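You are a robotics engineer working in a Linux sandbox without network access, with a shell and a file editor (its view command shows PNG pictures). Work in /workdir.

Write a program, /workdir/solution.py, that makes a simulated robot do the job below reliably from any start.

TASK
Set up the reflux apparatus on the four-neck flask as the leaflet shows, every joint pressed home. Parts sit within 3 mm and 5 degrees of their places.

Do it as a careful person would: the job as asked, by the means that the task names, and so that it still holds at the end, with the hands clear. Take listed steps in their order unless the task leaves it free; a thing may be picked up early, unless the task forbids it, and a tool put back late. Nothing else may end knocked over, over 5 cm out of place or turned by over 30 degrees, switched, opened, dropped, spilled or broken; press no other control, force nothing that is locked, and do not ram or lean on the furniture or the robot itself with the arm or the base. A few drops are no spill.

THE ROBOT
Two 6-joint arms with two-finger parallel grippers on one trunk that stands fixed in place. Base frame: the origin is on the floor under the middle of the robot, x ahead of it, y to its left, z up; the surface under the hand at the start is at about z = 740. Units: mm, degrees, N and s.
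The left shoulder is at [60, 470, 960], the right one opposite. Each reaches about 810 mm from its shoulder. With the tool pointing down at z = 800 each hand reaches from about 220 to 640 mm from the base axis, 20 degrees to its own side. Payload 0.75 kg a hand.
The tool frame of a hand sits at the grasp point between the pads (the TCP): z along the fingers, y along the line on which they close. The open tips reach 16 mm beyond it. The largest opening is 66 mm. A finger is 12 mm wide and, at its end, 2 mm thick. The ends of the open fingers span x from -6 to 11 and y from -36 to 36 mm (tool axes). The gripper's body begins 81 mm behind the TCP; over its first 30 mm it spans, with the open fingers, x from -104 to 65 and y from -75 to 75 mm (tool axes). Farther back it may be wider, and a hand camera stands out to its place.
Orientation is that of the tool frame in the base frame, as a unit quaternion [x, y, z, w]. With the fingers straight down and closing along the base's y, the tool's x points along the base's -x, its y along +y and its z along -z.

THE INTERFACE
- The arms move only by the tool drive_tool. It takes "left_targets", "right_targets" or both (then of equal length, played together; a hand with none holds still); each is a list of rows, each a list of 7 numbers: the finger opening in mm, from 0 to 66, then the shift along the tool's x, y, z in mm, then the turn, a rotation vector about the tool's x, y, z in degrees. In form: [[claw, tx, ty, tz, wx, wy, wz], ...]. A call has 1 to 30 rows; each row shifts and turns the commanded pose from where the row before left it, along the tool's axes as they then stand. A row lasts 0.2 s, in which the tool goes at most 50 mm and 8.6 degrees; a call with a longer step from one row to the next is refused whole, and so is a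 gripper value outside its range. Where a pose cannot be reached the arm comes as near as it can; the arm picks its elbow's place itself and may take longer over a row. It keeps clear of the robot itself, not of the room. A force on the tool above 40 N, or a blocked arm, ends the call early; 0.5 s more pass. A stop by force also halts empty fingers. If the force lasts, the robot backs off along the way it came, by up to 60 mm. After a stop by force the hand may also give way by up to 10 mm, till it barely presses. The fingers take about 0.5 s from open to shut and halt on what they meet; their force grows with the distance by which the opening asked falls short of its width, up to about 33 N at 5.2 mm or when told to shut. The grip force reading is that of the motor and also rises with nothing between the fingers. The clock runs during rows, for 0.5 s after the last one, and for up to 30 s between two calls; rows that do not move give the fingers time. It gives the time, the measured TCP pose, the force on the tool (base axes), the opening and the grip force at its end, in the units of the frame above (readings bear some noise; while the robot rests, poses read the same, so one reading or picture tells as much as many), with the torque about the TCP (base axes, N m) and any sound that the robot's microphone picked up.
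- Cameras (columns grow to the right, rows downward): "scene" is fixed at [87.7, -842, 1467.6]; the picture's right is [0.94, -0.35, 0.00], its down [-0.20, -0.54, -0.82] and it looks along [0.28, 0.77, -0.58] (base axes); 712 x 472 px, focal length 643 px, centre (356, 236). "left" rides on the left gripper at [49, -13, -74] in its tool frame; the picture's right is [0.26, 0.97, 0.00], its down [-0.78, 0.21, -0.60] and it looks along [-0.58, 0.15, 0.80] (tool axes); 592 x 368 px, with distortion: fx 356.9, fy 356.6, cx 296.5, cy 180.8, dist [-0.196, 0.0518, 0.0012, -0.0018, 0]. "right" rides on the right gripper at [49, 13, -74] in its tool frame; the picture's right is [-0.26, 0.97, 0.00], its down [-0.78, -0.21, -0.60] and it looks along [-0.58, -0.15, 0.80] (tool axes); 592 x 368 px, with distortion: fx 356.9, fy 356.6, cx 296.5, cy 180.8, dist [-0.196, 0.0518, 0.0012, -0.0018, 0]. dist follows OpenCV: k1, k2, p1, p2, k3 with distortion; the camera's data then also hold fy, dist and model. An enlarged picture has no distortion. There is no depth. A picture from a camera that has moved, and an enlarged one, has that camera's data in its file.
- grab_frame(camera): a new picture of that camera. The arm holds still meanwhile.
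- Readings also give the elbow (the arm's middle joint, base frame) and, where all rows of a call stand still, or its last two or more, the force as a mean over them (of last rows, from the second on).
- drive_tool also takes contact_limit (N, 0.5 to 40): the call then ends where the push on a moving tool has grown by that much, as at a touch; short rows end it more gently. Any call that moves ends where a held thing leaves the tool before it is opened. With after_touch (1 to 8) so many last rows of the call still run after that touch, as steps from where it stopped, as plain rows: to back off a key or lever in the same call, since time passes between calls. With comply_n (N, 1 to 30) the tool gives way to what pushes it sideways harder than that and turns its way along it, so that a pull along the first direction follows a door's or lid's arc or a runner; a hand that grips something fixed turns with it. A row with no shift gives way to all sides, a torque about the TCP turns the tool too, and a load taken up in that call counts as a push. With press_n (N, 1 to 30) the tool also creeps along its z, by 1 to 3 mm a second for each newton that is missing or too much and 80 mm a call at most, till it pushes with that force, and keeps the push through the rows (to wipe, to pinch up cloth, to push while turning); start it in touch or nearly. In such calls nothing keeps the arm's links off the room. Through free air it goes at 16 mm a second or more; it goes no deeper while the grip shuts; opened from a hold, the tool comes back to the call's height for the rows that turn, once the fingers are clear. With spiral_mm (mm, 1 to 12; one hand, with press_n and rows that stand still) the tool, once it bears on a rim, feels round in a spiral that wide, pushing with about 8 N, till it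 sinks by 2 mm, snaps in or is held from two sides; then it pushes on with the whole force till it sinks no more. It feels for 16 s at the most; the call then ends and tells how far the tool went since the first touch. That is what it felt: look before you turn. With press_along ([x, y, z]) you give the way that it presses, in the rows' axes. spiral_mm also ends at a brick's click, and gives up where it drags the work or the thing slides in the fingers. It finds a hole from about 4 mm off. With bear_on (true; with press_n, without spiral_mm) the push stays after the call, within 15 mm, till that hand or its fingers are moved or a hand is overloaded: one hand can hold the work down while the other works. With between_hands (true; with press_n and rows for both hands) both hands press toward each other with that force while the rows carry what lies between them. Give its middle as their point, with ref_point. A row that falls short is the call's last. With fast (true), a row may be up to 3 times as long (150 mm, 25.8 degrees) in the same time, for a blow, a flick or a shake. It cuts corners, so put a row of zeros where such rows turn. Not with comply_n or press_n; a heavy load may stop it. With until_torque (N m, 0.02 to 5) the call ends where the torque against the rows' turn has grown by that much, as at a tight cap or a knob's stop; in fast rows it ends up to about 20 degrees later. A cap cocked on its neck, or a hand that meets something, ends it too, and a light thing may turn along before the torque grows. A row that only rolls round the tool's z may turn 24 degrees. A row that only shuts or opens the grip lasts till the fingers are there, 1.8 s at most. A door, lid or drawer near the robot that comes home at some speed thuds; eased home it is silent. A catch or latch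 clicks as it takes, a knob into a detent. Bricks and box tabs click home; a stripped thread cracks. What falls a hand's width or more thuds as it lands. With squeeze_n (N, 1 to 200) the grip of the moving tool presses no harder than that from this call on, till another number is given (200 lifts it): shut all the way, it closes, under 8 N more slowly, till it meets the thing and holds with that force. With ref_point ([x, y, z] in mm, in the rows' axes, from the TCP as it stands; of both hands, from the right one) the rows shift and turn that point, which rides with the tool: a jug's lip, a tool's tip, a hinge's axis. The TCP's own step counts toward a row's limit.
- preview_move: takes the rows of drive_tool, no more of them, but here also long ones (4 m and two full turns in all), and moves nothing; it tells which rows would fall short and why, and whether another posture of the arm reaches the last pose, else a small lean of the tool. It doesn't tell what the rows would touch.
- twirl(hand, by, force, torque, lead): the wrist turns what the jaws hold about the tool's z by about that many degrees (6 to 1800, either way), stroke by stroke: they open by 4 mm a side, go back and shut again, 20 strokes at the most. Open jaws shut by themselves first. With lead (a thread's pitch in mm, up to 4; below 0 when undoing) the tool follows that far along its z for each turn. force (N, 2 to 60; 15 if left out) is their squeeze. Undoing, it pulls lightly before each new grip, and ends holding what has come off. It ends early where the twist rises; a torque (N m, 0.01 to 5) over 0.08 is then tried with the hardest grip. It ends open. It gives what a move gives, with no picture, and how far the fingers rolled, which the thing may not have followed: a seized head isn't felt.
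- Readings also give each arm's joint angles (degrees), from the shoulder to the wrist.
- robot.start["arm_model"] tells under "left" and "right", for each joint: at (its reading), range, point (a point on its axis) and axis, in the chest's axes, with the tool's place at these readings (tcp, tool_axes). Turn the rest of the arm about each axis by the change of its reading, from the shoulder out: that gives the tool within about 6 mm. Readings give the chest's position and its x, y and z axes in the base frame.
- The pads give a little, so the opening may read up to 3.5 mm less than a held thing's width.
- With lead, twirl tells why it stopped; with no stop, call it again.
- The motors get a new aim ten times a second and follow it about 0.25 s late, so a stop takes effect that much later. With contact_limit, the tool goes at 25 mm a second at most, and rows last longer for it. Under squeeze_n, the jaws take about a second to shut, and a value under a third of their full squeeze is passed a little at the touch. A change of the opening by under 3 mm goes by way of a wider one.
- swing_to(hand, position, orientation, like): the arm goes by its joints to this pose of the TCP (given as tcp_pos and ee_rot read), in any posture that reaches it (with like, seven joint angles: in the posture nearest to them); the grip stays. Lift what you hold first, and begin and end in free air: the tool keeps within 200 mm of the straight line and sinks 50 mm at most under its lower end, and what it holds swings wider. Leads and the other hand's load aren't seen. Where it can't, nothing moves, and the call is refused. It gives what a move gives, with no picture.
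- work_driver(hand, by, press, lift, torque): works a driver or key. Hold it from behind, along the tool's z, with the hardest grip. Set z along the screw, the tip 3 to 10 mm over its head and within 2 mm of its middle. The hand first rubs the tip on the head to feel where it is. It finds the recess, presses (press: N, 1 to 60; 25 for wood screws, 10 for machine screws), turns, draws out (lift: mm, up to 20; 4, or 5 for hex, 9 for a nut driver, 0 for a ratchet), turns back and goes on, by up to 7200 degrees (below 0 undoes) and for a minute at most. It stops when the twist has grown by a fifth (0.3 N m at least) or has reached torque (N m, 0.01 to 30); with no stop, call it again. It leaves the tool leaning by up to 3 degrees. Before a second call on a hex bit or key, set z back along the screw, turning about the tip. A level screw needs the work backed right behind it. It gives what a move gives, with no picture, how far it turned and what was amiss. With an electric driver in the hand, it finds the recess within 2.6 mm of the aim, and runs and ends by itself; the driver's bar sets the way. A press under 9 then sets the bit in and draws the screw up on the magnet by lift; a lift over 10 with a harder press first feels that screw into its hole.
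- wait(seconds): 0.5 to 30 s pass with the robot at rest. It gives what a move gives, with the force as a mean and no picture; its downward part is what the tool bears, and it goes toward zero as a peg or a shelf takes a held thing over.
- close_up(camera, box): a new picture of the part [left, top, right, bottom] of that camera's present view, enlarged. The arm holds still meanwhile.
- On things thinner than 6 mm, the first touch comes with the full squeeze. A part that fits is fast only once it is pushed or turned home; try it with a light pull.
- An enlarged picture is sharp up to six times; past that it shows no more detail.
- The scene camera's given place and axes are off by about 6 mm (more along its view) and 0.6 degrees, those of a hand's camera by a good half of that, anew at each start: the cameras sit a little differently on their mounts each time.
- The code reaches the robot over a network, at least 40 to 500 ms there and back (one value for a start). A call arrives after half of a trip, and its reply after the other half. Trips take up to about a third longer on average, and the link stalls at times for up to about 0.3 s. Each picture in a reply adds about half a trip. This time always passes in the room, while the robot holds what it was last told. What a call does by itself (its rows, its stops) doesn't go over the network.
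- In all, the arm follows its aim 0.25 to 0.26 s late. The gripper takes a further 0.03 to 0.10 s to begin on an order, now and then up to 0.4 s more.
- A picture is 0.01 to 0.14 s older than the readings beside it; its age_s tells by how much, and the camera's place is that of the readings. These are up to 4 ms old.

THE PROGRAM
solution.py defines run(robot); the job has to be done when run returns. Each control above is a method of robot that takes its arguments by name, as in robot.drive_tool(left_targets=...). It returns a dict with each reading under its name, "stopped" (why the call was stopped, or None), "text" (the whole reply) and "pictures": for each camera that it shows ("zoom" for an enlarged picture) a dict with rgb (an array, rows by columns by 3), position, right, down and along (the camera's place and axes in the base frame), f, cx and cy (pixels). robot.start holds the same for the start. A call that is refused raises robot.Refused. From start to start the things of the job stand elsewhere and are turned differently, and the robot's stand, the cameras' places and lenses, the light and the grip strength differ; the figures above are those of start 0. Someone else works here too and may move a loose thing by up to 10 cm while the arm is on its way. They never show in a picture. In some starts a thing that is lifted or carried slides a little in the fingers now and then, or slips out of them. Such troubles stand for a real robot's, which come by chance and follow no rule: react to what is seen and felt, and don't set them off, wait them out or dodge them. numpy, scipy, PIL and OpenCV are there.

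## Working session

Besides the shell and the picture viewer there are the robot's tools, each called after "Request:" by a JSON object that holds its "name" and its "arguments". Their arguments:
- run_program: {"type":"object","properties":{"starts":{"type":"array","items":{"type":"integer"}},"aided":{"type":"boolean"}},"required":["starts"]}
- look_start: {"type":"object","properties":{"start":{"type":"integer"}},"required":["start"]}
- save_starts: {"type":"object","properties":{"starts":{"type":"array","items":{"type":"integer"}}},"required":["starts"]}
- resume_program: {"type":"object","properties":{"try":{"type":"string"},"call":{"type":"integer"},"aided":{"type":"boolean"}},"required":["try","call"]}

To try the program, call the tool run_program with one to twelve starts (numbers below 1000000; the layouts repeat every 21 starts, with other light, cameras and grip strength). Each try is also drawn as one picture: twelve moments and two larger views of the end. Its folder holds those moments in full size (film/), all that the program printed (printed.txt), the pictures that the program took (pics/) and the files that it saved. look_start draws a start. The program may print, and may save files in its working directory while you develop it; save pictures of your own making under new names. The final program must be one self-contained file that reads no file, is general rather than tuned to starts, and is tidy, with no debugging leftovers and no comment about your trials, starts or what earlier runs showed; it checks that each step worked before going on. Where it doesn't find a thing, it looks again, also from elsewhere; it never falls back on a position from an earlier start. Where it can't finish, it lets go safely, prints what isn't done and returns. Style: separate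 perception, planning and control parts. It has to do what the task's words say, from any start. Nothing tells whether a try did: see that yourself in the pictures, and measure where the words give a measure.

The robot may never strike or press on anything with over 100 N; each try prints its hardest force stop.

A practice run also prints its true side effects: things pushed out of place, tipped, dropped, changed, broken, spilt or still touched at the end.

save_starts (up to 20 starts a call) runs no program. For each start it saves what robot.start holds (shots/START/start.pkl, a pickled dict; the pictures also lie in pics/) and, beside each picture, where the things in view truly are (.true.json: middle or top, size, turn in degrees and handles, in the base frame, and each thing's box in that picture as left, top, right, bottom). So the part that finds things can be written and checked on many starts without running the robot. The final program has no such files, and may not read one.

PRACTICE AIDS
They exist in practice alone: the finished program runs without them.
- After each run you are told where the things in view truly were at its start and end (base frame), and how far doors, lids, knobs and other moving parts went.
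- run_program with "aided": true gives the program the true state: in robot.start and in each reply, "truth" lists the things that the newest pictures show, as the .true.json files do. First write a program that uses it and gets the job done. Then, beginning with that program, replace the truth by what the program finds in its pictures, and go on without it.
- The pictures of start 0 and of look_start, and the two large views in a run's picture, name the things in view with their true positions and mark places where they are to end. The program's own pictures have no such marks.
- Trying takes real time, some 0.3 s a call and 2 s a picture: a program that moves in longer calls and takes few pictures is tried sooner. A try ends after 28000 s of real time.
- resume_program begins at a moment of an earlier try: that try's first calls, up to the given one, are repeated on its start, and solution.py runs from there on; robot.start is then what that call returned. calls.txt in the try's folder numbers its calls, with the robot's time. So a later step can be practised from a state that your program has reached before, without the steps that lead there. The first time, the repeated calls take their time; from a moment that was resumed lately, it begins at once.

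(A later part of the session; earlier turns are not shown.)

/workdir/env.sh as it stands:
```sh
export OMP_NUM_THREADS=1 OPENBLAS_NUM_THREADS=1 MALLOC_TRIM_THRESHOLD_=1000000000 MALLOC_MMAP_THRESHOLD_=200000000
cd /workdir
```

View /workdir/tmp/v.png

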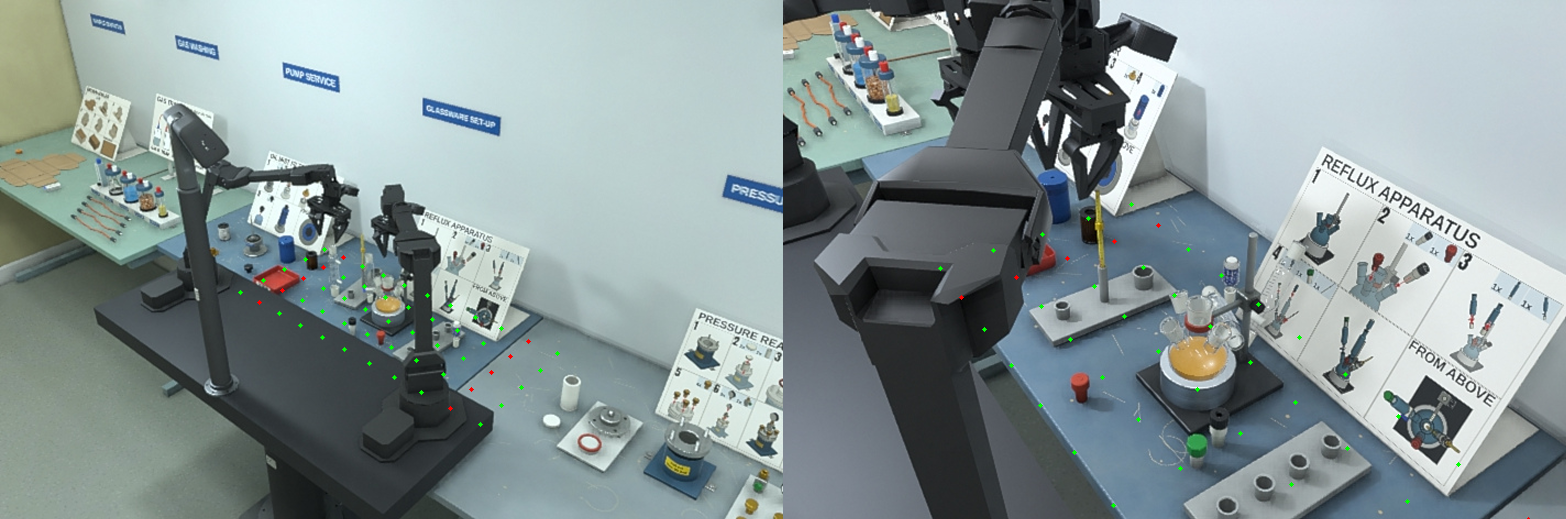

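```bash
cd /workdir && . env.sh && wc -l src/* && cat src/47_planner.py
```

```text
    14 src/00_head.py
   166 src/10_geometry.py
   189 src/15_shapes.py
    86 src/20_kinematics.py
    53 src/22_body.py
   134 src/30_pictures.py
   115 src/32_marks.py
   257 src/35_world.py
    97 src/37_search.py
    95 src/38_watch.py
   114 src/40_space.py
   146 src/45_grasps.py
   362 src/47_planner.py
   156 src/60_arm.py
   487 src/70_job.py
  2115 src/95_network.py
  4586 total
class Surroundings:
    """What stands in the arms' way, for the world as it is known."""

    FIELD = (0.8, 0.48)     # tangents of the half angles that a hand's camera sees

    def __init__(self, world, arms):
        self.world, self.arms = world, arms
        self.rng = np.random.default_rng(0)
        self.lacking = set()        # things that have not been found, and so may stand anywhere
        self.parked = {hand: self._parking(hand) for hand in HANDS}

    def _parking(self, hand):
        """A folded posture, out of the other arm's way, in which an arm hides least from the scene camera."""
        inward = 1 if hand == 'right' else -1
        postures = [np.array([inward * swing, -35.0, 125, 0, 70, 0]) for swing in (-10, 82, -45, -82)]
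        places = np.transpose(combinations((280, 400, 520), np.arange(-400, 351, 50), TABLE + np.array([20, 140, 300])))
        weights, eye = np.exp(-((places[:, 1] + 50) / 300) ** 2), self.world.eye('scene', self.postures)[:3, 3]
        hidden = [np.average(~in_sight(places, eye, arm_solids(self.world.kinematics(hand), hand, q, Arm.WIDEST)), weights=weights)
                  for q in postures]
        return postures[np.argmin(hidden + 0.008 * np.arange(len(postures)))]

    @property
    def postures(self):
        return {hand: arm.q for hand, arm in self.arms.items()}

    def room(self, without=()):
        """All that stands in the way, but for the arms and what they hold."""
        held = [name for name, holder in self.world.holders.items() if holder]
        solids = self.world.solids(self.postures, [*without, *held]) + PLATFORM + TABLETOP
        x, y = self.world.frame('leaflet')[:2, 3] if 'leaflet' in self.world.anchors else (620, 0)
        for beside in (-700, 700) + (-280, 0, 280) * ('leaflet' not in self.world.anchors):
            solids += SHAPES['leaflet'].solids.at(upright(x, y + beside, TABLE, 0))
        return solids + Solids(pose(place=(x + 197, 0, 1000)), (100, 1500, 1000, 0, 0))

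    def load(self, hand):
        """Balls, in the tool's frame, that cover what a hand holds."""
        loads = [np.c_[carry(self.world.local(name), SHAPES[name].balls[:, :3]), SHAPES[name].balls[:, 3]]
                 for name, holder in self.world.holders.items() if holder == hand]
        return np.concatenate([np.zeros((0, 4)), *loads])

    def arm(self, hand, loaded=True):
        """An arm, with its load or without, as it stands in the other's way."""
        kinematics, arm, load = self.world.kinematics(hand), self.arms[hand], self.load(hand)
        solids = arm_solids(kinematics, hand, arm.q, arm.width, margin=float(loaded))
        return solids + Solids.balls(carry(kinematics.forward(arm.q), load[:, :3]), load[:, 3]) if loaded else solids

    def space(self, hand, also=Solids()):
        obstacles = self.room() + self.arm(other(hand)) + also
        return Space(self.world.kinematics(hand), hand, obstacles, self.arms[hand].width, self.load(hand))

    def _unseen(self):
        """The layer above the table in which lacking things may stand."""
        heights = [SHAPES[name].length + 20 if name in PARTS else 250 for name in self.lacking]
        return Solids(pose(place=(500, 0, TABLE)), (300, 1500, max(heights), 0, 0)) if heights else Solids()

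    def route(self, hand, posture, also=Solids(), tries=(150, 300, 300, 600)):
        """Corner postures of a clear way for an arm, or None."""
        space, start = self.space(hand, also + self._unseen()), self.arms[hand].q
        if space.clearance(np.array([start, posture])).min() < -10:
            space = self.space(hand, also)
        router = Router(space, start, posture)
        return next(filter(None, (router.search(self.rng, count) for count in tries)), None)

    def stand_off(self, reach, distances):
        """The distances and postures at which a hand stops on its straight way in: far off if it can, and near."""
        kinematics, backs = self.world.kinematics(reach.hand), np.arange(BACK, max(distances) + 1, 5)
        path = [reach.posture]
        for back in backs:
            path.append(kinematics.nearest(lifted(reach.frame @ reach.hold, -back), path[-1]))
        obstacles = self.room() + self.arm(other(reach.hand))
        space = Space(kinematics, reach.hand, obstacles, reach.opening)
        clearances = space.clearance(np.array(path[1:]))
        free = np.logical_and.accumulate((clearances > min(clearances[0] - 2, 8)) & space.steady(np.array(path[1:])))
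        far = [(backs[i], path[i + 1]) for i in np.nonzero(free & np.isin(backs, distances))[0][-1:]]
        return far + [(BACK, path[1])]

    def sweep(self, reach):
        """An arm as it will stand when it has put a part down, and when it has drawn back."""
        kinematics = self.world.kinematics(reach.hand)
        path = kinematics.nearest(lifted(reach.frame @ reach.hold, [0, -BACK]), reach.posture)
        return sum((arm_solids(kinematics, reach.hand, q, reach.opening) for q in path), Solids())

    def viewpoints(self, hand, points, about_things=(), doubt=np.eye(3), also=Solids(), nearest=230.0):
        """Postures, the best first, from which a hand's camera sees the points and lessens a doubt most."""
        count, kinematics, arm, middle = 1500, self.world.kinematics(hand), self.arms[hand], points.mean(0)
        bearing, dip, roll, aside, over, away = self.rng.uniform(
            (-180, 0, -180, -0.15, -0.25, nearest), (180, 80, 180, 0.15, -0.05, nearest + 250), (count, 6)).T
        turns = about(2, bearing) @ about(1, 90 + dip) @ about(2, np.where(np.arange(count) % 3, roll / 4 - 90, roll))
        eyes = pose(turns, middle - away[:, None] * np.einsum('nij,nj->ni', turns, unit(np.c_[aside, over, np.ones(count)])))
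        q = kinematics.postures(eyes @ inverse(self.world.mount(hand))).reshape(-1, 6)
        space = self.space(hand, also + self._unseen())
        q = q[(kinematics.room(q) > 10) & space.steady(q)]
        q = q[space.clearance(q) > 25]
        eyes = kinematics.forward(q) @ self.world.mount(hand)
        places, seen = eyes[:, :3, 3], carry(inverse(eyes), points).reshape(-1, 3)
        shown = (np.abs(seen[:, :2]) < seen[:, 2:] * self.FIELD).all(1)
        shown &= in_sight(seen, np.zeros(3), finger_solids(hand, Arm.WIDEST).at(inverse(self.world.mount(hand))))
        screens = self.world.solids(self.postures, about_things) + self.arm(other(hand), loaded=False)
        shown &= in_sight(np.tile(points, (len(q), 1)), np.repeat(places, len(points), 0), screens, clear=3)
        along = unit(middle - places)
        gain = 8 * (np.eye(3) - along[:, :, None] * along[:, None]) / np.trace(doubt)
        left = np.trace(np.linalg.solve(np.eye(3) + doubt @ gain, doubt), axis1=1, axis2=2) / np.trace(doubt)
        merits = 3 * shown.reshape(-1, len(points)).mean(1) - 3 * left - norm(middle - places) / 400 - norm(q - arm.q) / 300
        return [(merits[i], hand, q[i]) for i in np.argsort(-merits)[:4]]


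class Planner(Surroundings):
    """Chooses the part to move next, and the hand, the grasp and the place for it."""

    def _supposing(self, seated=(), gone=(), placed=None):
        """A planner for the world with some parts home, taken away or placed elsewhere."""
        planner = copy.copy(self)
        planner.world = copy.deepcopy(self.world)
        for name in seated:
            planner.world.put(name, planner.seat(name), np.ones(6))
        for name in gone:
            planner.world.forget(name)
        for name, frame in (placed or {}).items():
            planner.world.put(name, frame, np.ones(6))
        return planner

    def _some(self, merits, count):
        """The indices of a varied choice among the good ones."""
        order = np.argsort(-merits - self.rng.uniform(0, 1.5, len(merits)))[:count]
        return order[merits[order] > NO_WAY / 2]

    def _assessor(self, hand, name, slack=0.0):
        beside = arm_solids(self.world.kinematics(other(hand)), other(hand), self.parked[other(hand)], Arm.WIDEST)
        return Assessor(self.world.kinematics(hand), hand, self.arms[hand].q, self.room([name]) + beside, slack)

    def _in_hand(self, name):
        hand = self.world.holders[name]
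        return hand, inverse(self.world.local(name)), self.arms[hand].width + 1

    def _balls(self, name, frames):
        return carry(frames, SHAPES[name].balls[:, :3]), SHAPES[name].balls[:, 3]

    def seat(self, name):
        """The frame that a part has when it is home."""
        host, socket = SEATS[name]
        mouth = self.world.frame(host) @ SHAPES[host].sockets[socket]
        return lifted(mouth, -PARTS[name].depth) @ pose(about(2, FACINGS.get(name, 0)))

    def snapped_frame(self, name):
        """The seat, turned about its axis as the part stands in it."""
        seat = self.seat(name)
        return seat @ pose(about(2, heading((inverse(seat) @ self.world.frame(name))[:3, 0])))

    def off_seat(self, name):
        """By how many mm and degrees a part lies off its seat."""
        frame, seat = self.world.frame(name), self.seat(name)
        return norm(carry(frame - seat, PARTS[name].depth * UP)), angle_between(frame[:3, 2], seat[:3, 2])

    def in_socket(self, name):
        distance, angle = self.off_seat(name)
        return distance < 12 and angle < 12

    def _loose(self, but=None):
        return [name for name in PARTS if name in self.world.anchors and not self.world.holders[name] and name != but]

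    def _burdened(self, name):
        """Whether another part rests on this one."""
        centres, radii = self._balls(name, self.world.frame(name))
        for second in self._loose(name):
            others, sizes = self._balls(second, self.world.frame(second))
            between = others[:, None] - centres
            gaps = norm(between) - radii - sizes[:, None]
            if gaps.min() < 2 and unit(between.reshape(-1, 3)[gaps.argmin()])[2] > 0.5:
                return True
        return False

    def way_out(self, name):
        """The straight move that frees a part from where it rests, or None."""
        frame = self.world.frame(name)
        if self._burdened(name):
            return None
        sleeves = [self.world.frame(host) @ mouth for host in self.world.anchors
                   for mouth in SHAPES[host].sockets.values() if host != name and not self.world.holders[host]]
        for x, y, z in (carry(inverse(frame), mouth[:3, 3]) for mouth in sleeves):
            if np.hypot(x, y) < 8 and 0 < z < PARTS[name].depth + 5:
                return frame[:3, 2] * (z + HOVER)
        bearing, lean = combinations(np.arange(0, 360, 30), (0, 25, 50))
        lifts = 35 * (about(2, bearing) @ about(1, lean))[..., 2]
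        frames = shifted(frame, lifts[:, None] * np.array([0.15, 0.3, 0.65, 1])[:, None])
        gaps = self.world.solids(self.postures, [name]).distance(*self._balls(name, frames), far=8).min(-1)
        return lifts[(gaps.sum(1) - lean / 8).argmax()]

    def _picks(self, name, fine):
        """Both hands' options for picking a part up, if there is any."""
        lift = self.way_out(name)
        picks = [self._assessor(hand, name).options(name, self.world.frame(name), grasps_of(name, fine), lift)
                 for hand in HANDS if lift is not None]
        return [options for options in picks if options.possible.any()]

    def _can_pick(self, name):
        return bool(self._picks(name, False) or self._picks(name, True))

    def in_the_way(self, todo):
        """The part that has to be set aside first, so that each can be picked up in its turn; or None."""
        for i, name in enumerate(todo):
            if self._supposing(seated=todo[:i])._can_pick(name):
                continue
            if self._can_pick(name):
                return name
            centres, radii = self._balls(name, self.world.frame(name))
            near = sorted((second for second in todo if second != name), key=lambda second: SHAPES[second].solids.at(
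                self.world.frame(second)).distance(centres, radii, 300).min())
            for gone in (near[:1], near[1:2], near[:2], near[:3]):
                if gone and self._supposing(gone=gone)._can_pick(name):
                    return next(filter(self._can_pick, gone), None)
        return None

    def _at_seat(self, hand, name, frames, grasps, slack=0.0):
        lift = self.seat(name)[:3, 2] * (PARTS[name].depth + HOVER)
        return self._assessor(hand, name, slack).options(name, frames, grasps, lift)

    def _seating_merits(self, hand, name, faced, grasps, wanted):
        """For each wanted grasp, how well it would bring the part home."""
        merits = np.full(len(wanted), NO_WAY)
        tried = wanted if faced else np.isin(grasps.kinds, grasps.kinds[wanted])
        merits[tried] = self._at_seat(hand, name, self.seat(name), grasps[tried]).merits + grasps.merits[tried]
        best_of_kind = np.full(len(wanted), NO_WAY)
        np.maximum.at(best_of_kind, grasps.kinds, merits)
        return merits if faced else best_of_kind[grasps.kinds]

    def seating(self, name, faced):
        """How the hand that holds a part brings it home, or None."""
        hand, hold, width = self._in_hand(name)
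        frames = self.seat(name) @ pose(about(2, np.arange(0, 1 if faced else 360, 5)))
        reach = self._at_seat(hand, name, frames, Grasps.repeated(hold, width, len(frames)), slack=2.0).best()
        return reach and replace(reach, host=SEATS[name][0], direct=True)

    def _for_passing(self, name, faced, picks):
        """For each of a hand's picks, how well the other hand could take over and bring the part home."""
        grasps = grasps_of(name)
        seats = self._seating_merits(other(picks.hand), name, faced, grasps, np.ones(len(grasps.kinds), bool))
        onward, takers = np.zeros(len(picks.merits)), self._some(seats, 150)
        for i in self._some(picks.merits + picks.grasps.merits, 25):
            gaps = shared_gaps(picks.hand, picks.grasps.holds[i], picks.grasps.widths[i], grasps[takers])
            onward[i] = np.max((seats[takers] + gaps / 3)[gaps > 2], initial=0)
        return onward + picks.grasps.merits

    def picking(self, name, faced, homeward=True, shun=()):
        """How to pick a part up, best so that the same grasp brings it home, or else aside; or None."""
        picks = []
        for fine in (False, True):
            picks, found = self._picks(name, fine) or picks, []
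            for options in picks:
                for failed in shun:
                    alike = angle_between((options.frames @ options.grasps.holds)[:, :3, 2], (failed.frame @ failed.hold)[:3, 2])
                    options.merits -= 1.5 * (alike < 25) * (failed.hand == options.hand)
                found.append(options.best(self._seating_merits(options.hand, name, faced, options.grasps, options.possible)
                                          if homeward else self._for_resting(name, options)))
            if any(found):
                return replace(max(filter(None, found), key=lambda reach: reach.merit), direct=homeward)
        found = [options.best(self._for_passing(name, faced, options)) for options in picks]
        return max(found, key=lambda reach: reach.merit, default=None)

    def still_fits(self, name, reach):
        """Whether a held part can go to its place as it now sits in the fingers."""
        hand, hold, width = self._in_hand(name)
        step = gap(reach.frame @ reach.hold, reach.frame @ hold)
        if norm(step[:3]) > 15 or norm(step[3:]) > 12:
            return False
        options = self._assessor(hand, name, slack=3.0).options(name, reach.frame, Grasps.repeated(hold, width, 1), reach.lift)
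        return options.possible[0] or (norm(step[:3]) < 2.5 and norm(step[3:]) < 2.5)

    def handover(self, name, faced):
        """The giver's and the taker's reach for passing a part to the other hand in the air, or None."""
        giver, hold, width = self._in_hand(name)
        taker, grasps, room = other(giver), grasps_of(name), self.room([name])
        seats = self._seating_merits(taker, name, faced, grasps, np.ones(len(grasps.kinds), bool))
        onward = np.where(seats > NO_WAY / 2, seats, grasps.merits - 4)
        some = self._some(onward, 2500)
        gaps = shared_gaps(giver, hold, width, grasps[some])
        onward = np.where(gaps > 3, onward[some] + gaps / 3, NO_WAY)
        middles = self.rng.uniform((270, -260, 860), (430, 260, 1120), (5000, 3))
        frames = lifted(pose(Rotation.random(len(middles), self.rng).as_matrix(), middles), -hold[2, 3])
        frames = frames[room.distance(*self._balls(name, frames)).min(1) > 35]
        giving, taking = (Assessor(self.world.kinematics(hand), hand, self.arms[hand].q, room, slack)
                          for hand, slack in ((giver, 2.0), (taker, 0.0)))
        gifts = giving.options(name, frames, Grasps.repeated(hold, width, len(frames)), 0 * UP)
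        a, b = combinations(self._some(gifts.merits, 150), self._some(onward, 40))
        takes = taking.options(name, frames[a], grasps[some[b]], 0 * UP)
        for i in self._some(gifts.merits[a] + takes.merits + onward[b], 60):
            gift, take = (replace(reach, opening=reach.width + Assessor.SPARES[1])
                          for reach in (gifts.reach(a[i]), takes.reach(i)))
            if self._links_clear(gift, take) and self._links_clear(take, gift):
                return gift, replace(take, direct=seats[some[b[i]]] > NO_WAY / 2)
        return None

    def _links_clear(self, moving, resting):
        """Whether the links of an arm that comes or goes straight keep clear of the other arm."""
        kinematics = self.world.kinematics(moving.hand)
        path = kinematics.nearest(lifted(moving.frame @ moving.hold, [0, -BACK]), moving.posture)
        standing = arm_solids(self.world.kinematics(resting.hand), resting.hand, resting.posture, resting.opening)
        return Space(kinematics, moving.hand, standing, moving.opening).arm_clearance(path).min() > 10

    def _table_places(self, name):
        """Free places for a part, standing or lying on the table, and their merits."""
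        shape, around = PARTS[name], self.world.solids(self.postures, [name])
        x, y, yaw, roll, fall = self.rng.uniform((-150, -420, 0, 0, 0), (110, 350, 360, 360, 9), (6000, 5)).T
        tilt = self.rng.choice([90, 0] if name != 'thermometer' else [90], len(x))
        frames = lifted(upright(x, y, 0, yaw) @ pose(about(1, tilt) @ about(2, roll)), -shape.middle)
        steady = np.where(tilt, 1 - fall / 4, 2 if shape.length < 100 else -1)
        for rolls in ([0], np.arange(0, 360, 45)):
            frames = (frames[:400 if len(rolls) > 1 else None, None] @ pose(about(2, rolls))).reshape(-1, 4, 4)
            tilt, fall, steady = (np.repeat(some, len(rolls))[:len(frames)] for some in (tilt, fall, steady))
            centres, radii = self._balls(name, frames)
            frames[:, 2, 3] = np.where(tilt, frames[:, 2, 3] - (centres[..., 2] - radii).min(1) + fall, 0)
            free = around.distance(*self._balls(name, self.world.frame('stand') @ frames)).min(1)
            good = (free > 20) & (centres[..., 0].min(1) > -165)
            frames, tilt, fall, steady, free = (some[good] for some in (frames, tilt, fall, steady, free))
        return self.world.frame('stand') @ frames, free / 50 + steady

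    def _rests(self, name, origin):
        """Free places for a part, best away from where it came from: their hosts, frames and merits."""
        frames, merits = self._table_places(name)
        hosts = ['stand'] * len(frames)
        for host, place in CUPS.get(PARTS[name].foot, ()):
            if host in self.world.anchors:
                turned = self.world.frame(host) @ upright(*place, np.arange(0, 360, 10))
                free = self.world.solids(self.postures, [name, host]).distance(*self._balls(name, turned)).min(1)
                hosts, frames = hosts + [host] * len(turned), np.r_[frames, turned]
                merits = np.r_[merits, np.where(free > 15, free / 50 + 4, NO_WAY)]
        middles = carry(frames, PARTS[name].middle * UP)[:, :2]
        merits -= 20 * (norm(middles - carry(origin, PARTS[name].middle * UP)[:2]) < 60)
        for second in ['stand', *self._loose(name)]:
            apart = norm(middles - carry(self.world.frame(second), SHAPES[second].middle * UP)[:2])
            merits -= np.maximum((190 if second == 'stand' else 130) - apart, 0) / 20
        return hosts, frames, merits - np.abs(middles[:, 1] - self.seat(name)[1, 3]) / 200

    def _at_rests(self, hand, name, frames, hold, width):
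        lift = UP * (min(PARTS[name].depth, 70) + HOVER)
        return self._assessor(hand, name, slack=1.0).options(name, frames, Grasps.repeated(hold, width, len(frames)), lift)

    def _for_resting(self, name, picks):
        """For each of a hand's picks, how well it could set the part down elsewhere."""
        _, frames, merits = self._rests(name, self.world.frame(name))
        onward = np.full(len(picks.merits), -30.0)
        for i in self._some(picks.merits + picks.grasps.merits, 16):
            options = self._at_rests(picks.hand, name, frames, picks.grasps.holds[i], picks.grasps.widths[i])
            onward[i] = np.sort(np.r_[[-25.0] * 4, np.maximum(options.merits + merits, -25)])[-4:].mean()
        return onward + picks.grasps.merits

    def resting(self, name, todo, faced, origin):
        """How the hand that holds a part sets it down, best where it can be taken straight home from; or None."""
        hand, hold, width = self._in_hand(name)
        hosts, frames, merits = self._rests(name, origin)
        options, middles = self._at_rests(hand, name, frames, hold, width), carry(frames, PARTS[name].middle * UP)[:, :2]
        merits, first = merits + options.merits, None
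        for _ in range(6):
            if merits.max(initial=NO_WAY) < NO_WAY / 2:
                break
            i = merits.argmax()
            reach = replace(options.reach(i), host=hosts[i], merit=merits[i])
            later = self._supposing(seated=todo[:todo.index(name)], placed={name: frames[i]}).picking(name, faced)
            if later and later.direct:
                return replace(reach, direct=True)
            first = first or reach
            merits[norm(middles - middles[i]) < 70] = NO_WAY
        return first
```

```bash
cd /workdir && cat src/70_job.py
```

```text
class Mover:
    """Moves the arms through the room, and looks at things from where they are best seen."""

    def __init__(self, robot):
        self.body = Body(robot)
        self.arms, self.watch = self.body.arms, Watch(self.body)
        self.world = self.watch.world
        self.planner = Planner(self.world, self.arms)

    def frame(self, name):
        return self.world.frame(name, self.watch.postures)

    def tool(self, hand):
        return self.world.kinematics(hand).forward(self.arms[hand].q)

    def held(self, hand):
        return next((name for name, holder in self.world.holders.items() if holder == hand), None)

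    def go(self, hand, posture, also=Solids()):
        arm = self.arms[hand]
        route = self.planner.route(hand, posture, also)
        if route is None:
            raise Setback(f'the {hand} arm finds no free way')
        arm.travel(route[1:], 0.7 if self.held(hand) else 1.0)

    def line(self, hand, tool, **options):
        self.arms[hand].line(self.world.kinematics(hand), tool, **options)

    def park(self, hand):
        if np.abs(self.arms[hand].q - self.planner.parked[hand]).max() > 4:
            self.go(hand, self.planner.parked[hand])

    def overview(self):
        """Views of the whole work place from the scene camera, with the arms out of its way."""
        for hand in HANDS:
            if not self.held(hand):
                self.park(hand)
        return self.watch.overview()

    def open_wide(self, hand):
        if self.arms[hand].claw < Arm.WIDEST and self.planner.space(hand).clearance(self.arms[hand].q) > 22:
            self.arms[hand].grip(Arm.WIDEST)

    def look_at(self, points, hands=HANDS, margin=30.0, **wishes):
        """A list with one view of the points from a free hand; it is empty if none gets to see them."""
        offers = [offer for hand in hands if not self.held(hand) for offer in self.planner.viewpoints(hand, points, **wishes)]
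        for _, hand, posture in sorted(offers, key=lambda offer: -offer[0])[:4]:
            route = self.planner.route(hand, posture, tries=[120])
            if route:
                self.open_wide(hand)
                self.arms[hand].travel(route[1:])
                self.open_wide(hand)
                return [self.watch.take(hand, points, margin)]
        return []

    def _unknown_side(self, place, views):
        """A doubt that is largest in the direction in which the views tell least about a place."""
        knowledge = 0.1 * np.eye(3)
        for view in views:
            eye = self.world.eye(view.picture.camera, view.postures)
            if view.picture.shows(carry(inverse(eye), place), 20):
                along = unit(place - eye[:3, 3])
                knowledge += np.eye(3) - np.outer(along, along)
        return np.linalg.inv(knowledge)

    def _sweep(self):
        """Places on the table that together cover the work place."""
        middle = self.world.frame('stand')[:3, 3] if 'stand' in self.world.anchors else np.array([430, -50, TABLE])
        return [middle + (x, y, 50) for x, y in ((0, 200), (0, -180), (40, 40), (-40, -60), (-120, 150), (100, -200))]

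    def survey(self):
        """Looks the work place over from above, and finds all things of the job."""
        self.planner.lacking = set(SHAPES)
        views = self.watch.first_views() + self.overview()
        for attempt in range(3):
            places = self._sweep()
            for hand, turn in (('left', (0, 2, 4, 0)), ('right', (1, 3, 5, 1))):
                for i in turn:
                    area = places[i] + np.transpose(combinations((-120, 0, 120), (-170, 0, 170), 0))
                    views += self.look_at(area, [hand], 300, doubt=self._unknown_side(places[i], views), nearest=330)
                self.park(hand)
            self.watch.take_stock(views)
            if 'stand' in self.world.anchors:
                return self.find([name for name in SHAPES if name != 'stand'], views, located=True)
        raise Setback('the flask is not to be seen')

    def find(self, names, views, located=False):
        """Looks for things from ever new places, until it is sure where they are."""
        leads = {name: [carry(self.frame(name), SHAPES[name].middle * UP)] * 2 if name in self.world.anchors else []
                 for name in names}
        looks = dict.fromkeys(names, 0)
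        while True:
            for name in names if not located else ():
                self.watch.recognise(name, views)
            located = False
            self.planner.lacking = {name for name in PARTS if name not in self.world.anchors}
            names = [name for name in names if not self.watch.settles(name, views)
                     and looks[name] < (12 if name in self.planner.lacking else 3)]
            if not names:
                break
            name = min(names, key=looks.get)
            fresh = self._look_for(name, leads[name], looks[name], views)
            looks[name] += 1
            self.watch.absorb(fresh)
            views = views + fresh
        if self.planner.lacking:
            raise Setback(f"the {' and the '.join(sorted(self.planner.lacking))} cannot be found")

    def _look_for(self, name, leads, looks, views):
        """New views of where a thing is thought to be, was last, is hinted at, or might be."""
        if name in self.world.anchors:
            points, margin = self.watch.marks_of(name), 60
        elif name == 'leaflet':
            points, margin = self.world.frame('stand')[None, :3, 3] + (200, -100, 130), 400
        else:
            hints = Search(self.world, views).hints(name)
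            places = [*leads, *hints[:2], *hints[:1], *self._sweep()]
            points, margin = places[looks % len(places)][None], 140
        doubt = self._unknown_side(points.mean(0), views[-3:])
        fresh = self.look_at(points, margin=margin, about_things=[name], doubt=doubt, nearest=200 + margin / 2)
        return fresh if looks % 2 else fresh + [self.watch.take('scene', points, margin)]


class Handler(Mover):
    """Picks parts up, passes them from hand to hand and puts them in their places, by eye and by feel."""

    STAND_OFF = (130.0, 100.0, 75.0)
    NUDGED = (2, 2, 1, 1.5, 1.5, 2)                 # what may have happened to a part that stands loose
    STIRRED = (5, 5, 4, 7, 7, 7)
    GRIPPED = (1.5, 0.5, 1.5, 0.7, 2.5, 0.7)        # to a part as the fingers close, in the tool's axes
    SLID = [(1.5, 0.2, 1.5, 0.2, 1.5, 0.2), (6, 1, 6, 1, 10, 1)]
    RELEASED = (1, 1, 1.5, 1, 1, 3)

    def _pivot(self, name):
        """The tool's axes, at the point of a part's axis that lies between the pads."""
        hold = inverse(self.world.local(name))
        pads = carry(hold, 8 * UP)
        return pose(hold[:3, :3], pads[2] * UP)

    def _track(self, name, views, spreads, pivot, least=0.0):
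        """Follows a thing into new views, allowing for ever larger moves; tells whether they show it."""
        before = best = self.world.estimate
        fidelity = 0.0
        for spread in spreads:
            self.world.estimate = before
            self.world.loosen(name, spread, pivot)
            self.watch.absorb(views, name)
            evidence = self.watch.evidence(name, views)
            if evidence.confirms and evidence.fidelity > max(fidelity + 0.03, least):
                best, fidelity = self.world.estimate, evidence.fidelity
            if fidelity > 0.76:
                break
        self.world.estimate = best
        return fidelity > 0

    def check_table(self, views):
        """Finds again those loose things that the views show to have moved."""
        moved = [name for name in self.world.anchors if name not in ('stand', 'leaflet', *self.world.seated)
                 and not self.world.holders[name] and self.watch.evidence(name, views).denies]
        if moved:
            self.find(moved, views)
        return bool(moved)

    def _sight(self, name, hand):
        """Makes sure from a hand's camera, and from the scene's if need be, that a part is where it was."""
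        pivot, views = pose(place=PARTS[name].middle * UP), []
        for camera, spreads, least in ((hand, [self.NUDGED], 0.66), ('scene', [self.NUDGED, self.STIRRED], 0.55)):
            views.append(self.watch.take(camera, self.watch.marks_of(name), 60))
            if self._track(name, views, spreads, pivot, least):
                return views
        if not self.world.holders[name]:
            self.find([name], views + self.watch.overview())
        raise Setback(f'the {name} was not where it had been')

    def _approach(self, name, reach):
        """Brings an open hand up to a part by sight, and stops short of it."""
        hand, arm = reach.hand, self.arms[reach.hand]
        if not self.held(other(hand)):
            self.park(other(hand))
        self.open_wide(hand)
        stops = self.planner.stand_off(reach, self.STAND_OFF)
        if self.planner.space(hand).clearance(stops[0][1]) < 8:
            arm.grip(reach.opening)
        self.go(hand, stops[0][1])
        if arm.claw != reach.opening:
            arm.grip(reach.opening)
        for i, (back, _) in enumerate(stops):
            if i:
                self.line(hand, lifted(self.frame(name) @ reach.hold, -back))
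            views = self._sight(name, hand)
            step = gap(reach.frame @ reach.hold, self.frame(name) @ reach.hold)
            if not self.world.holders[name] and (self.check_table(views) or norm(step[:3]) > 6 or norm(step[3:]) > 5):
                raise Setback(f'things near the {name} are not where they had been')

    def _grasp(self, name, reach):
        hand, arm = reach.hand, self.arms[reach.hand]
        self._approach(name, reach)
        tool, pads = self.frame(name) @ reach.hold, 8 * UP
        try:
            self.line(hand, lifted(tool, -8), pace=8)
            arm.edge(self.world.kinematics(hand), lifted(tool, -3), pads)
            arm.settle(self.world.kinematics(hand), tool, pads)
            local = inverse(self.tool(hand)) @ self.frame(name)
            arm.grip(0)
            if not -4.5 < arm.width - reach.width < 2.5:
                raise Setback(f'the fingers closed to {arm.width:.0f} mm, not on the {name}')
        except Setback:
            self._withdraw(hand, reach.opening)
            raise
        self.world.put(name, centred(local), (0.2, 0.2, 0.2, 0.1, 0.1, 5), hand)
        self.world.loosen(name, self.GRIPPED, self._pivot(name))

    def _withdraw(self, hand, opening):
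        self.arms[hand].relax()
        self.arms[hand].grip(opening)
        self.line(hand, lifted(self.tool(hand), -BACK), pace=8)

    def _let_go(self, name, reach):
        self.world.put(name, self.frame(name), self.RELEASED)
        self._withdraw(reach.hand, reach.opening)

    def check_hold(self, name, near=()):
        """Finds how a part sits in the fingers, and how it stands to some points nearby."""
        hand = self.world.holders[name]
        if self.arms[hand].empty:
            raise Setback(f'the {name} slipped from the fingers')
        points = np.r_[self.watch.marks_of(name), np.reshape(near, (-1, 3))]
        views = [self.watch.take(hand), self.watch.take('scene', points)]
        for looks in range(3):
            if looks:
                views += self.look_at(points, about_things=[name], doubt=self._unknown_side(points.mean(0), views))
            if self._track(name, views, self.SLID, self._pivot(name)):
                return views
        frame = Search(self.world, views).locate(name, 3.0)
        if frame is not None and norm(carry(inverse(frame), self.tool(hand)[:3, 3])[:2]) < 25:
            self.world.put(name, inverse(self.tool(hand)) @ frame, Watch.FOUND[True], hand)
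            self.world.fit(name, views)
        raise Setback(f'the {name} has shifted in the fingers')

    def pick(self, name, reach):
        self._grasp(name, reach)
        self.line(reach.hand, shifted(self.tool(reach.hand), reach.lift), pace=6, free=False)
        self.check_hold(name)

    def press(self, name, reach):
        """Takes hold of a part that stands loose in its socket, and presses it home."""
        self._grasp(name, reach)
        try:
            Lowering(self, name, reach).press()
        finally:
            self._let_go(name, reach)

    def hand_over(self, name, gift, take):
        self.park(take.hand)
        self.go(gift.hand, gift.posture)
        self.check_hold(name)
        self._grasp(name, take)
        self._withdraw(gift.hand, gift.opening)
        self.check_hold(name)

    def put(self, name, reach, home):
        """Lowers a part into a place and lets go of it; one that goes home is pressed until it snaps."""
        hand, lowering = reach.hand, Lowering(self, name, reach)
        self.park(other(hand))
        self.go(hand, self.world.kinematics(hand).nearest(lowering.tool(lowering.top), reach.posture))
        self._take_aim(name, reach, lowering)
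        self.body.sounds.clear()
        try:
            lowering.descend()
            if home:
                lowering.press()
            else:
                lowering.set_down()
        finally:
            if self.arms[hand].empty or self.body.snapped or lowering.offset()[0] < 10:
                self._let_go(name, reach)
            else:
                self.line(hand, lowering.tool(lowering.top), pace=6, free=False)

    def _take_aim(self, name, reach, lowering):
        """Looks at a held part and at its place until it is sure how the one lies to the other."""
        mouth, before = lowering.frame(lowering.depth)[:3, 3], self.world.estimate
        views = self.check_hold(name, mouth)
        for enough in (0.05, 0.4):
            doubt = lowering.doubt()
            if np.trace(doubt) < enough:
                break
            points = np.r_[[mouth + 3 * lowering.way], carry(self.frame(name), np.outer((0, 15, 30), UP))]
            doubt += 1.5 * np.trace(doubt) * np.outer(lowering.way, lowering.way)
            views += self.look_at(points, margin=50, about_things=[name], doubt=doubt, also=self.planner.sweep(reach))
            self.world.estimate = before
            if not self._track(name, views, self.SLID, self._pivot(name)):
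                raise Setback(f'the views of the {name} do not agree')
        if not self.planner.still_fits(name, reach):
            raise Setback(f'the {name} sits otherwise in the fingers than it did')


def centred(local):
    """A part's frame in the tool's axes, once the pads have pressed its axis into their middle."""
    axis = local[:3, 2]
    between = local[:3, 3] + axis * ((8 * UP - local[:3, 3]) @ axis)
    turn = rotation(np.degrees(np.cross(axis, unit(axis * (1, 0, 1)))))
    return pose(turn @ local[:3, :3], between * (1, 0, 1) + turn @ (local[:3, 3] - between))


class Lowering:
    """The way of a held part down into a place. Heights are mm above where it is to end."""

    RIM = np.array([12, 7, 4, 1.5, -1, -3, -5.5, -8])   # mm above the mouth at which the tip is steered
    LAG = 5.5                                           # mm by which the tip may trail before it counts as caught
    PRESS = 9.0                                         # mm by which the command may go beyond the seat

    def __init__(self, mover, name, reach):
        self.mover, self.world, self.name, self.hand, self.host = mover, mover.world, name, reach.hand, reach.host
        self.place = inverse(self.world.frame(reach.host)) @ reach.frame
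        self.way, self.top = unit(reach.lift), norm(reach.lift)
        self.depth = self.top - HOVER

    def frame(self, height):
        return shifted(self.world.frame(self.host) @ self.place, height * self.way)

    def tool(self, height):
        return self.frame(height) @ inverse(self.world.local(self.name))

    def offset(self):
        """The tip's height, and how far it lies aside."""
        offset = self.mover.frame(self.name)[:3, 3] - self.frame(0)[:3, 3]
        return offset @ self.way, norm(offset - self.way * (offset @ self.way))

    def doubt(self):
        """The covariance of how far the tip lies aside from the mouth."""
        mouth = carry(inverse(self.world.frame(self.host)), self.frame(self.depth)[:3, 3])
        postures, across = self.mover.watch.postures, np.eye(3) - np.outer(self.way, self.way)
        return self.world.doubt(lambda states: (self.world.frame(self.name, postures, states)[:, :3, 3]
                                                - carry(self.world.frame(self.host, state=states), mouth)) @ across)

    def _step(self, height):
        """Sends the tip to a height, and tells by how much it trails."""
        arm, kinematics, free = self.mover.arms[self.hand], self.world.kinematics(self.hand), height > self.depth + 1
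        if self.offset()[0] - height > 12 or norm(gap(self.mover.tool(self.hand), self.tool(height))[3:]) > 3:
            arm.line(kinematics, self.tool(height), pace=6, free=free)
        else:
            arm.edge(kinematics, self.tool(height), self.world.local(self.name)[:3, 3], free)
        if arm.empty:
            raise Setback(f'the {self.name} slipped from the fingers')
        return self.offset()[0] - height

    def descend(self):
        entry = self.depth + self.RIM
        further = np.linspace(entry[-1], 4, int(entry[-1] / (7 if self.depth < 60 else 20)) + 2)[1:]
        for height in (*entry, *further):
            if height >= 4 and not self.mover.body.snapped and self._step(height) > self.LAG:
                raise Setback(f'the {self.name} caught on its way in')

    def set_down(self):
        for height in (1.5, 0, -1.5):
            if self._step(height) > 2:
                return

    def press(self):
        for height in np.arange(1.5, -self.PRESS - 1, -1.5):
            if not self.mover.body.snapped:
                self._step(height)
        if not self.mover.body.snapped:
            raise Setback(f'the {self.name} did not snap home')


class Job(Handler):
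    """Takes the leaflet's steps in their order, and goes over again what did not work."""

    PATIENCE = 40       # moves without a part coming home

    def __init__(self, robot):
        super().__init__(robot)
        self.todo = list(SEATS)
        self.aside, self.reviewed = None, {}    # the part to set aside, and the places for which that was decided
        self.origin, self.shunned = pose(), []  # where the held part came from, and the grasps tried on it
        self.passes, self.presses = 0, 0

    def faced(self, name):
        return name in FACINGS and self.passes < 3

    def _look_over(self):
        """Brings the places of all loose things up to date."""
        views = self.overview()
        for name in self.todo:
            self.world.loosen(name, np.array(self.NUDGED) / 3, pose(place=PARTS[name].middle * UP))
        self.watch.absorb(views)
        self.check_table(views)
        return views

    def _next_part(self):
        places = {name: self.watch.marks_of(name)[:2] for name in self.todo}
        if any(name not in self.reviewed or norm(places[name] - self.reviewed[name]).max() > 8 for name in places):
            self.aside, self.reviewed = self.planner.in_the_way(self.todo), places
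        return self.aside or self.todo[0]

    def fetch(self):
        """Picks up the next part, or one that has to be set aside first."""
        views = self._look_over()
        if self.body.snapped and self.planner.in_socket(self.todo[0]):
            self.world.fasten(self.todo[0], self.planner.snapped_frame(self.todo[0]))
            print(f'The {self.todo.pop(0)} is home.')
            self.body.sounds.clear()
            self.passes, self.presses, self.shunned = 0, 0, []
        if not self.todo:
            return
        name = self._next_part()
        reach = self.planner.picking(name, self.faced(name), not self.aside, self.shunned)
        if reach is None:
            self.reviewed = {}
            self.find([name], views)
            raise Setback(f'no hand gets at the {name}')
        self.origin = reach.frame
        self.shunned.append(reach)
        if name == self.todo[0] and self.planner.in_socket(name):
            self.presses += 1
            if self.presses % 3:
                return self.press(name, reach)
        return self.pick(name, reach)

    def deliver(self, name):
        """Brings a held part home, or a step nearer to it."""
        faced, homeward = self.faced(name), name != self.aside and name == self.todo[0]
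        reach = homeward and self.planner.seating(name, faced)
        if reach:
            return self.put(name, reach, home=True)
        self.passes += homeward
        pair = homeward and self.planner.handover(name, faced)
        reach = None if pair and pair[1].direct else self.planner.resting(name, self.todo, faced, self.origin)
        if reach and (reach.direct or not pair):
            self.reviewed, self.shunned = {}, self.shunned if reach.merit < -8 else []
            return self.put(name, reach, home=False)
        if pair := pair or self.planner.handover(name, faced):
            return self.hand_over(name, *pair)
        raise Setback(f'there is no place to bring the {name} to')

    def recover(self, name, hand):
        """Looks for a part that has slipped from a hand."""
        frame = self.frame(name)
        self.world.put(name, shifted(frame, (TABLE - frame[2, 3]) * UP), np.ones(6))
        self.arms[hand].grip(30)
        self.find([name], self.watch.overview())

    def advance(self):
        if 'stand' not in self.world.anchors:
            return self.survey()
        for hand in HANDS:
            if name := self.held(hand):
                return self.recover(name, hand) if self.arms[hand].empty else self.deliver(name)
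        if lacking := [name for name in PARTS if name not in self.world.anchors]:
            return self.find(lacking, self.watch.overview())
        return self.fetch()

    def retire(self, hand):
        """Sets down what a hand still holds, and takes the hand out of the way."""
        name = self.held(hand)
        if name and not self.arms[hand].empty:
            reach = self.planner.resting(name, [name], False, pose())
            if reach is None:
                raise Setback(f'there is no place to set the {name} down')
            self.put(name, reach, home=False)
        self.park(hand)

    @staticmethod
    def attempt(step, *arguments):
        """Whether a step goes through."""
        try:
            step(*arguments)
        except (Setback, np.linalg.LinAlgError) as setback:
            print(f'Going over it again: {setback}.')
            return False
        return True

    def run(self):
        moves = 0
        while self.todo and moves < self.PATIENCE:
            left = len(self.todo)
            self.attempt(self.advance)
            moves = moves + 1 if len(self.todo) == left else 0
        for hand in HANDS:
            any(self.attempt(self.retire, hand) for _ in range(4))
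        print('Not done: ' + ', '.join(self.todo) if self.todo else 'The apparatus is set up.')


def run(robot):
    Job(robot).run()
```

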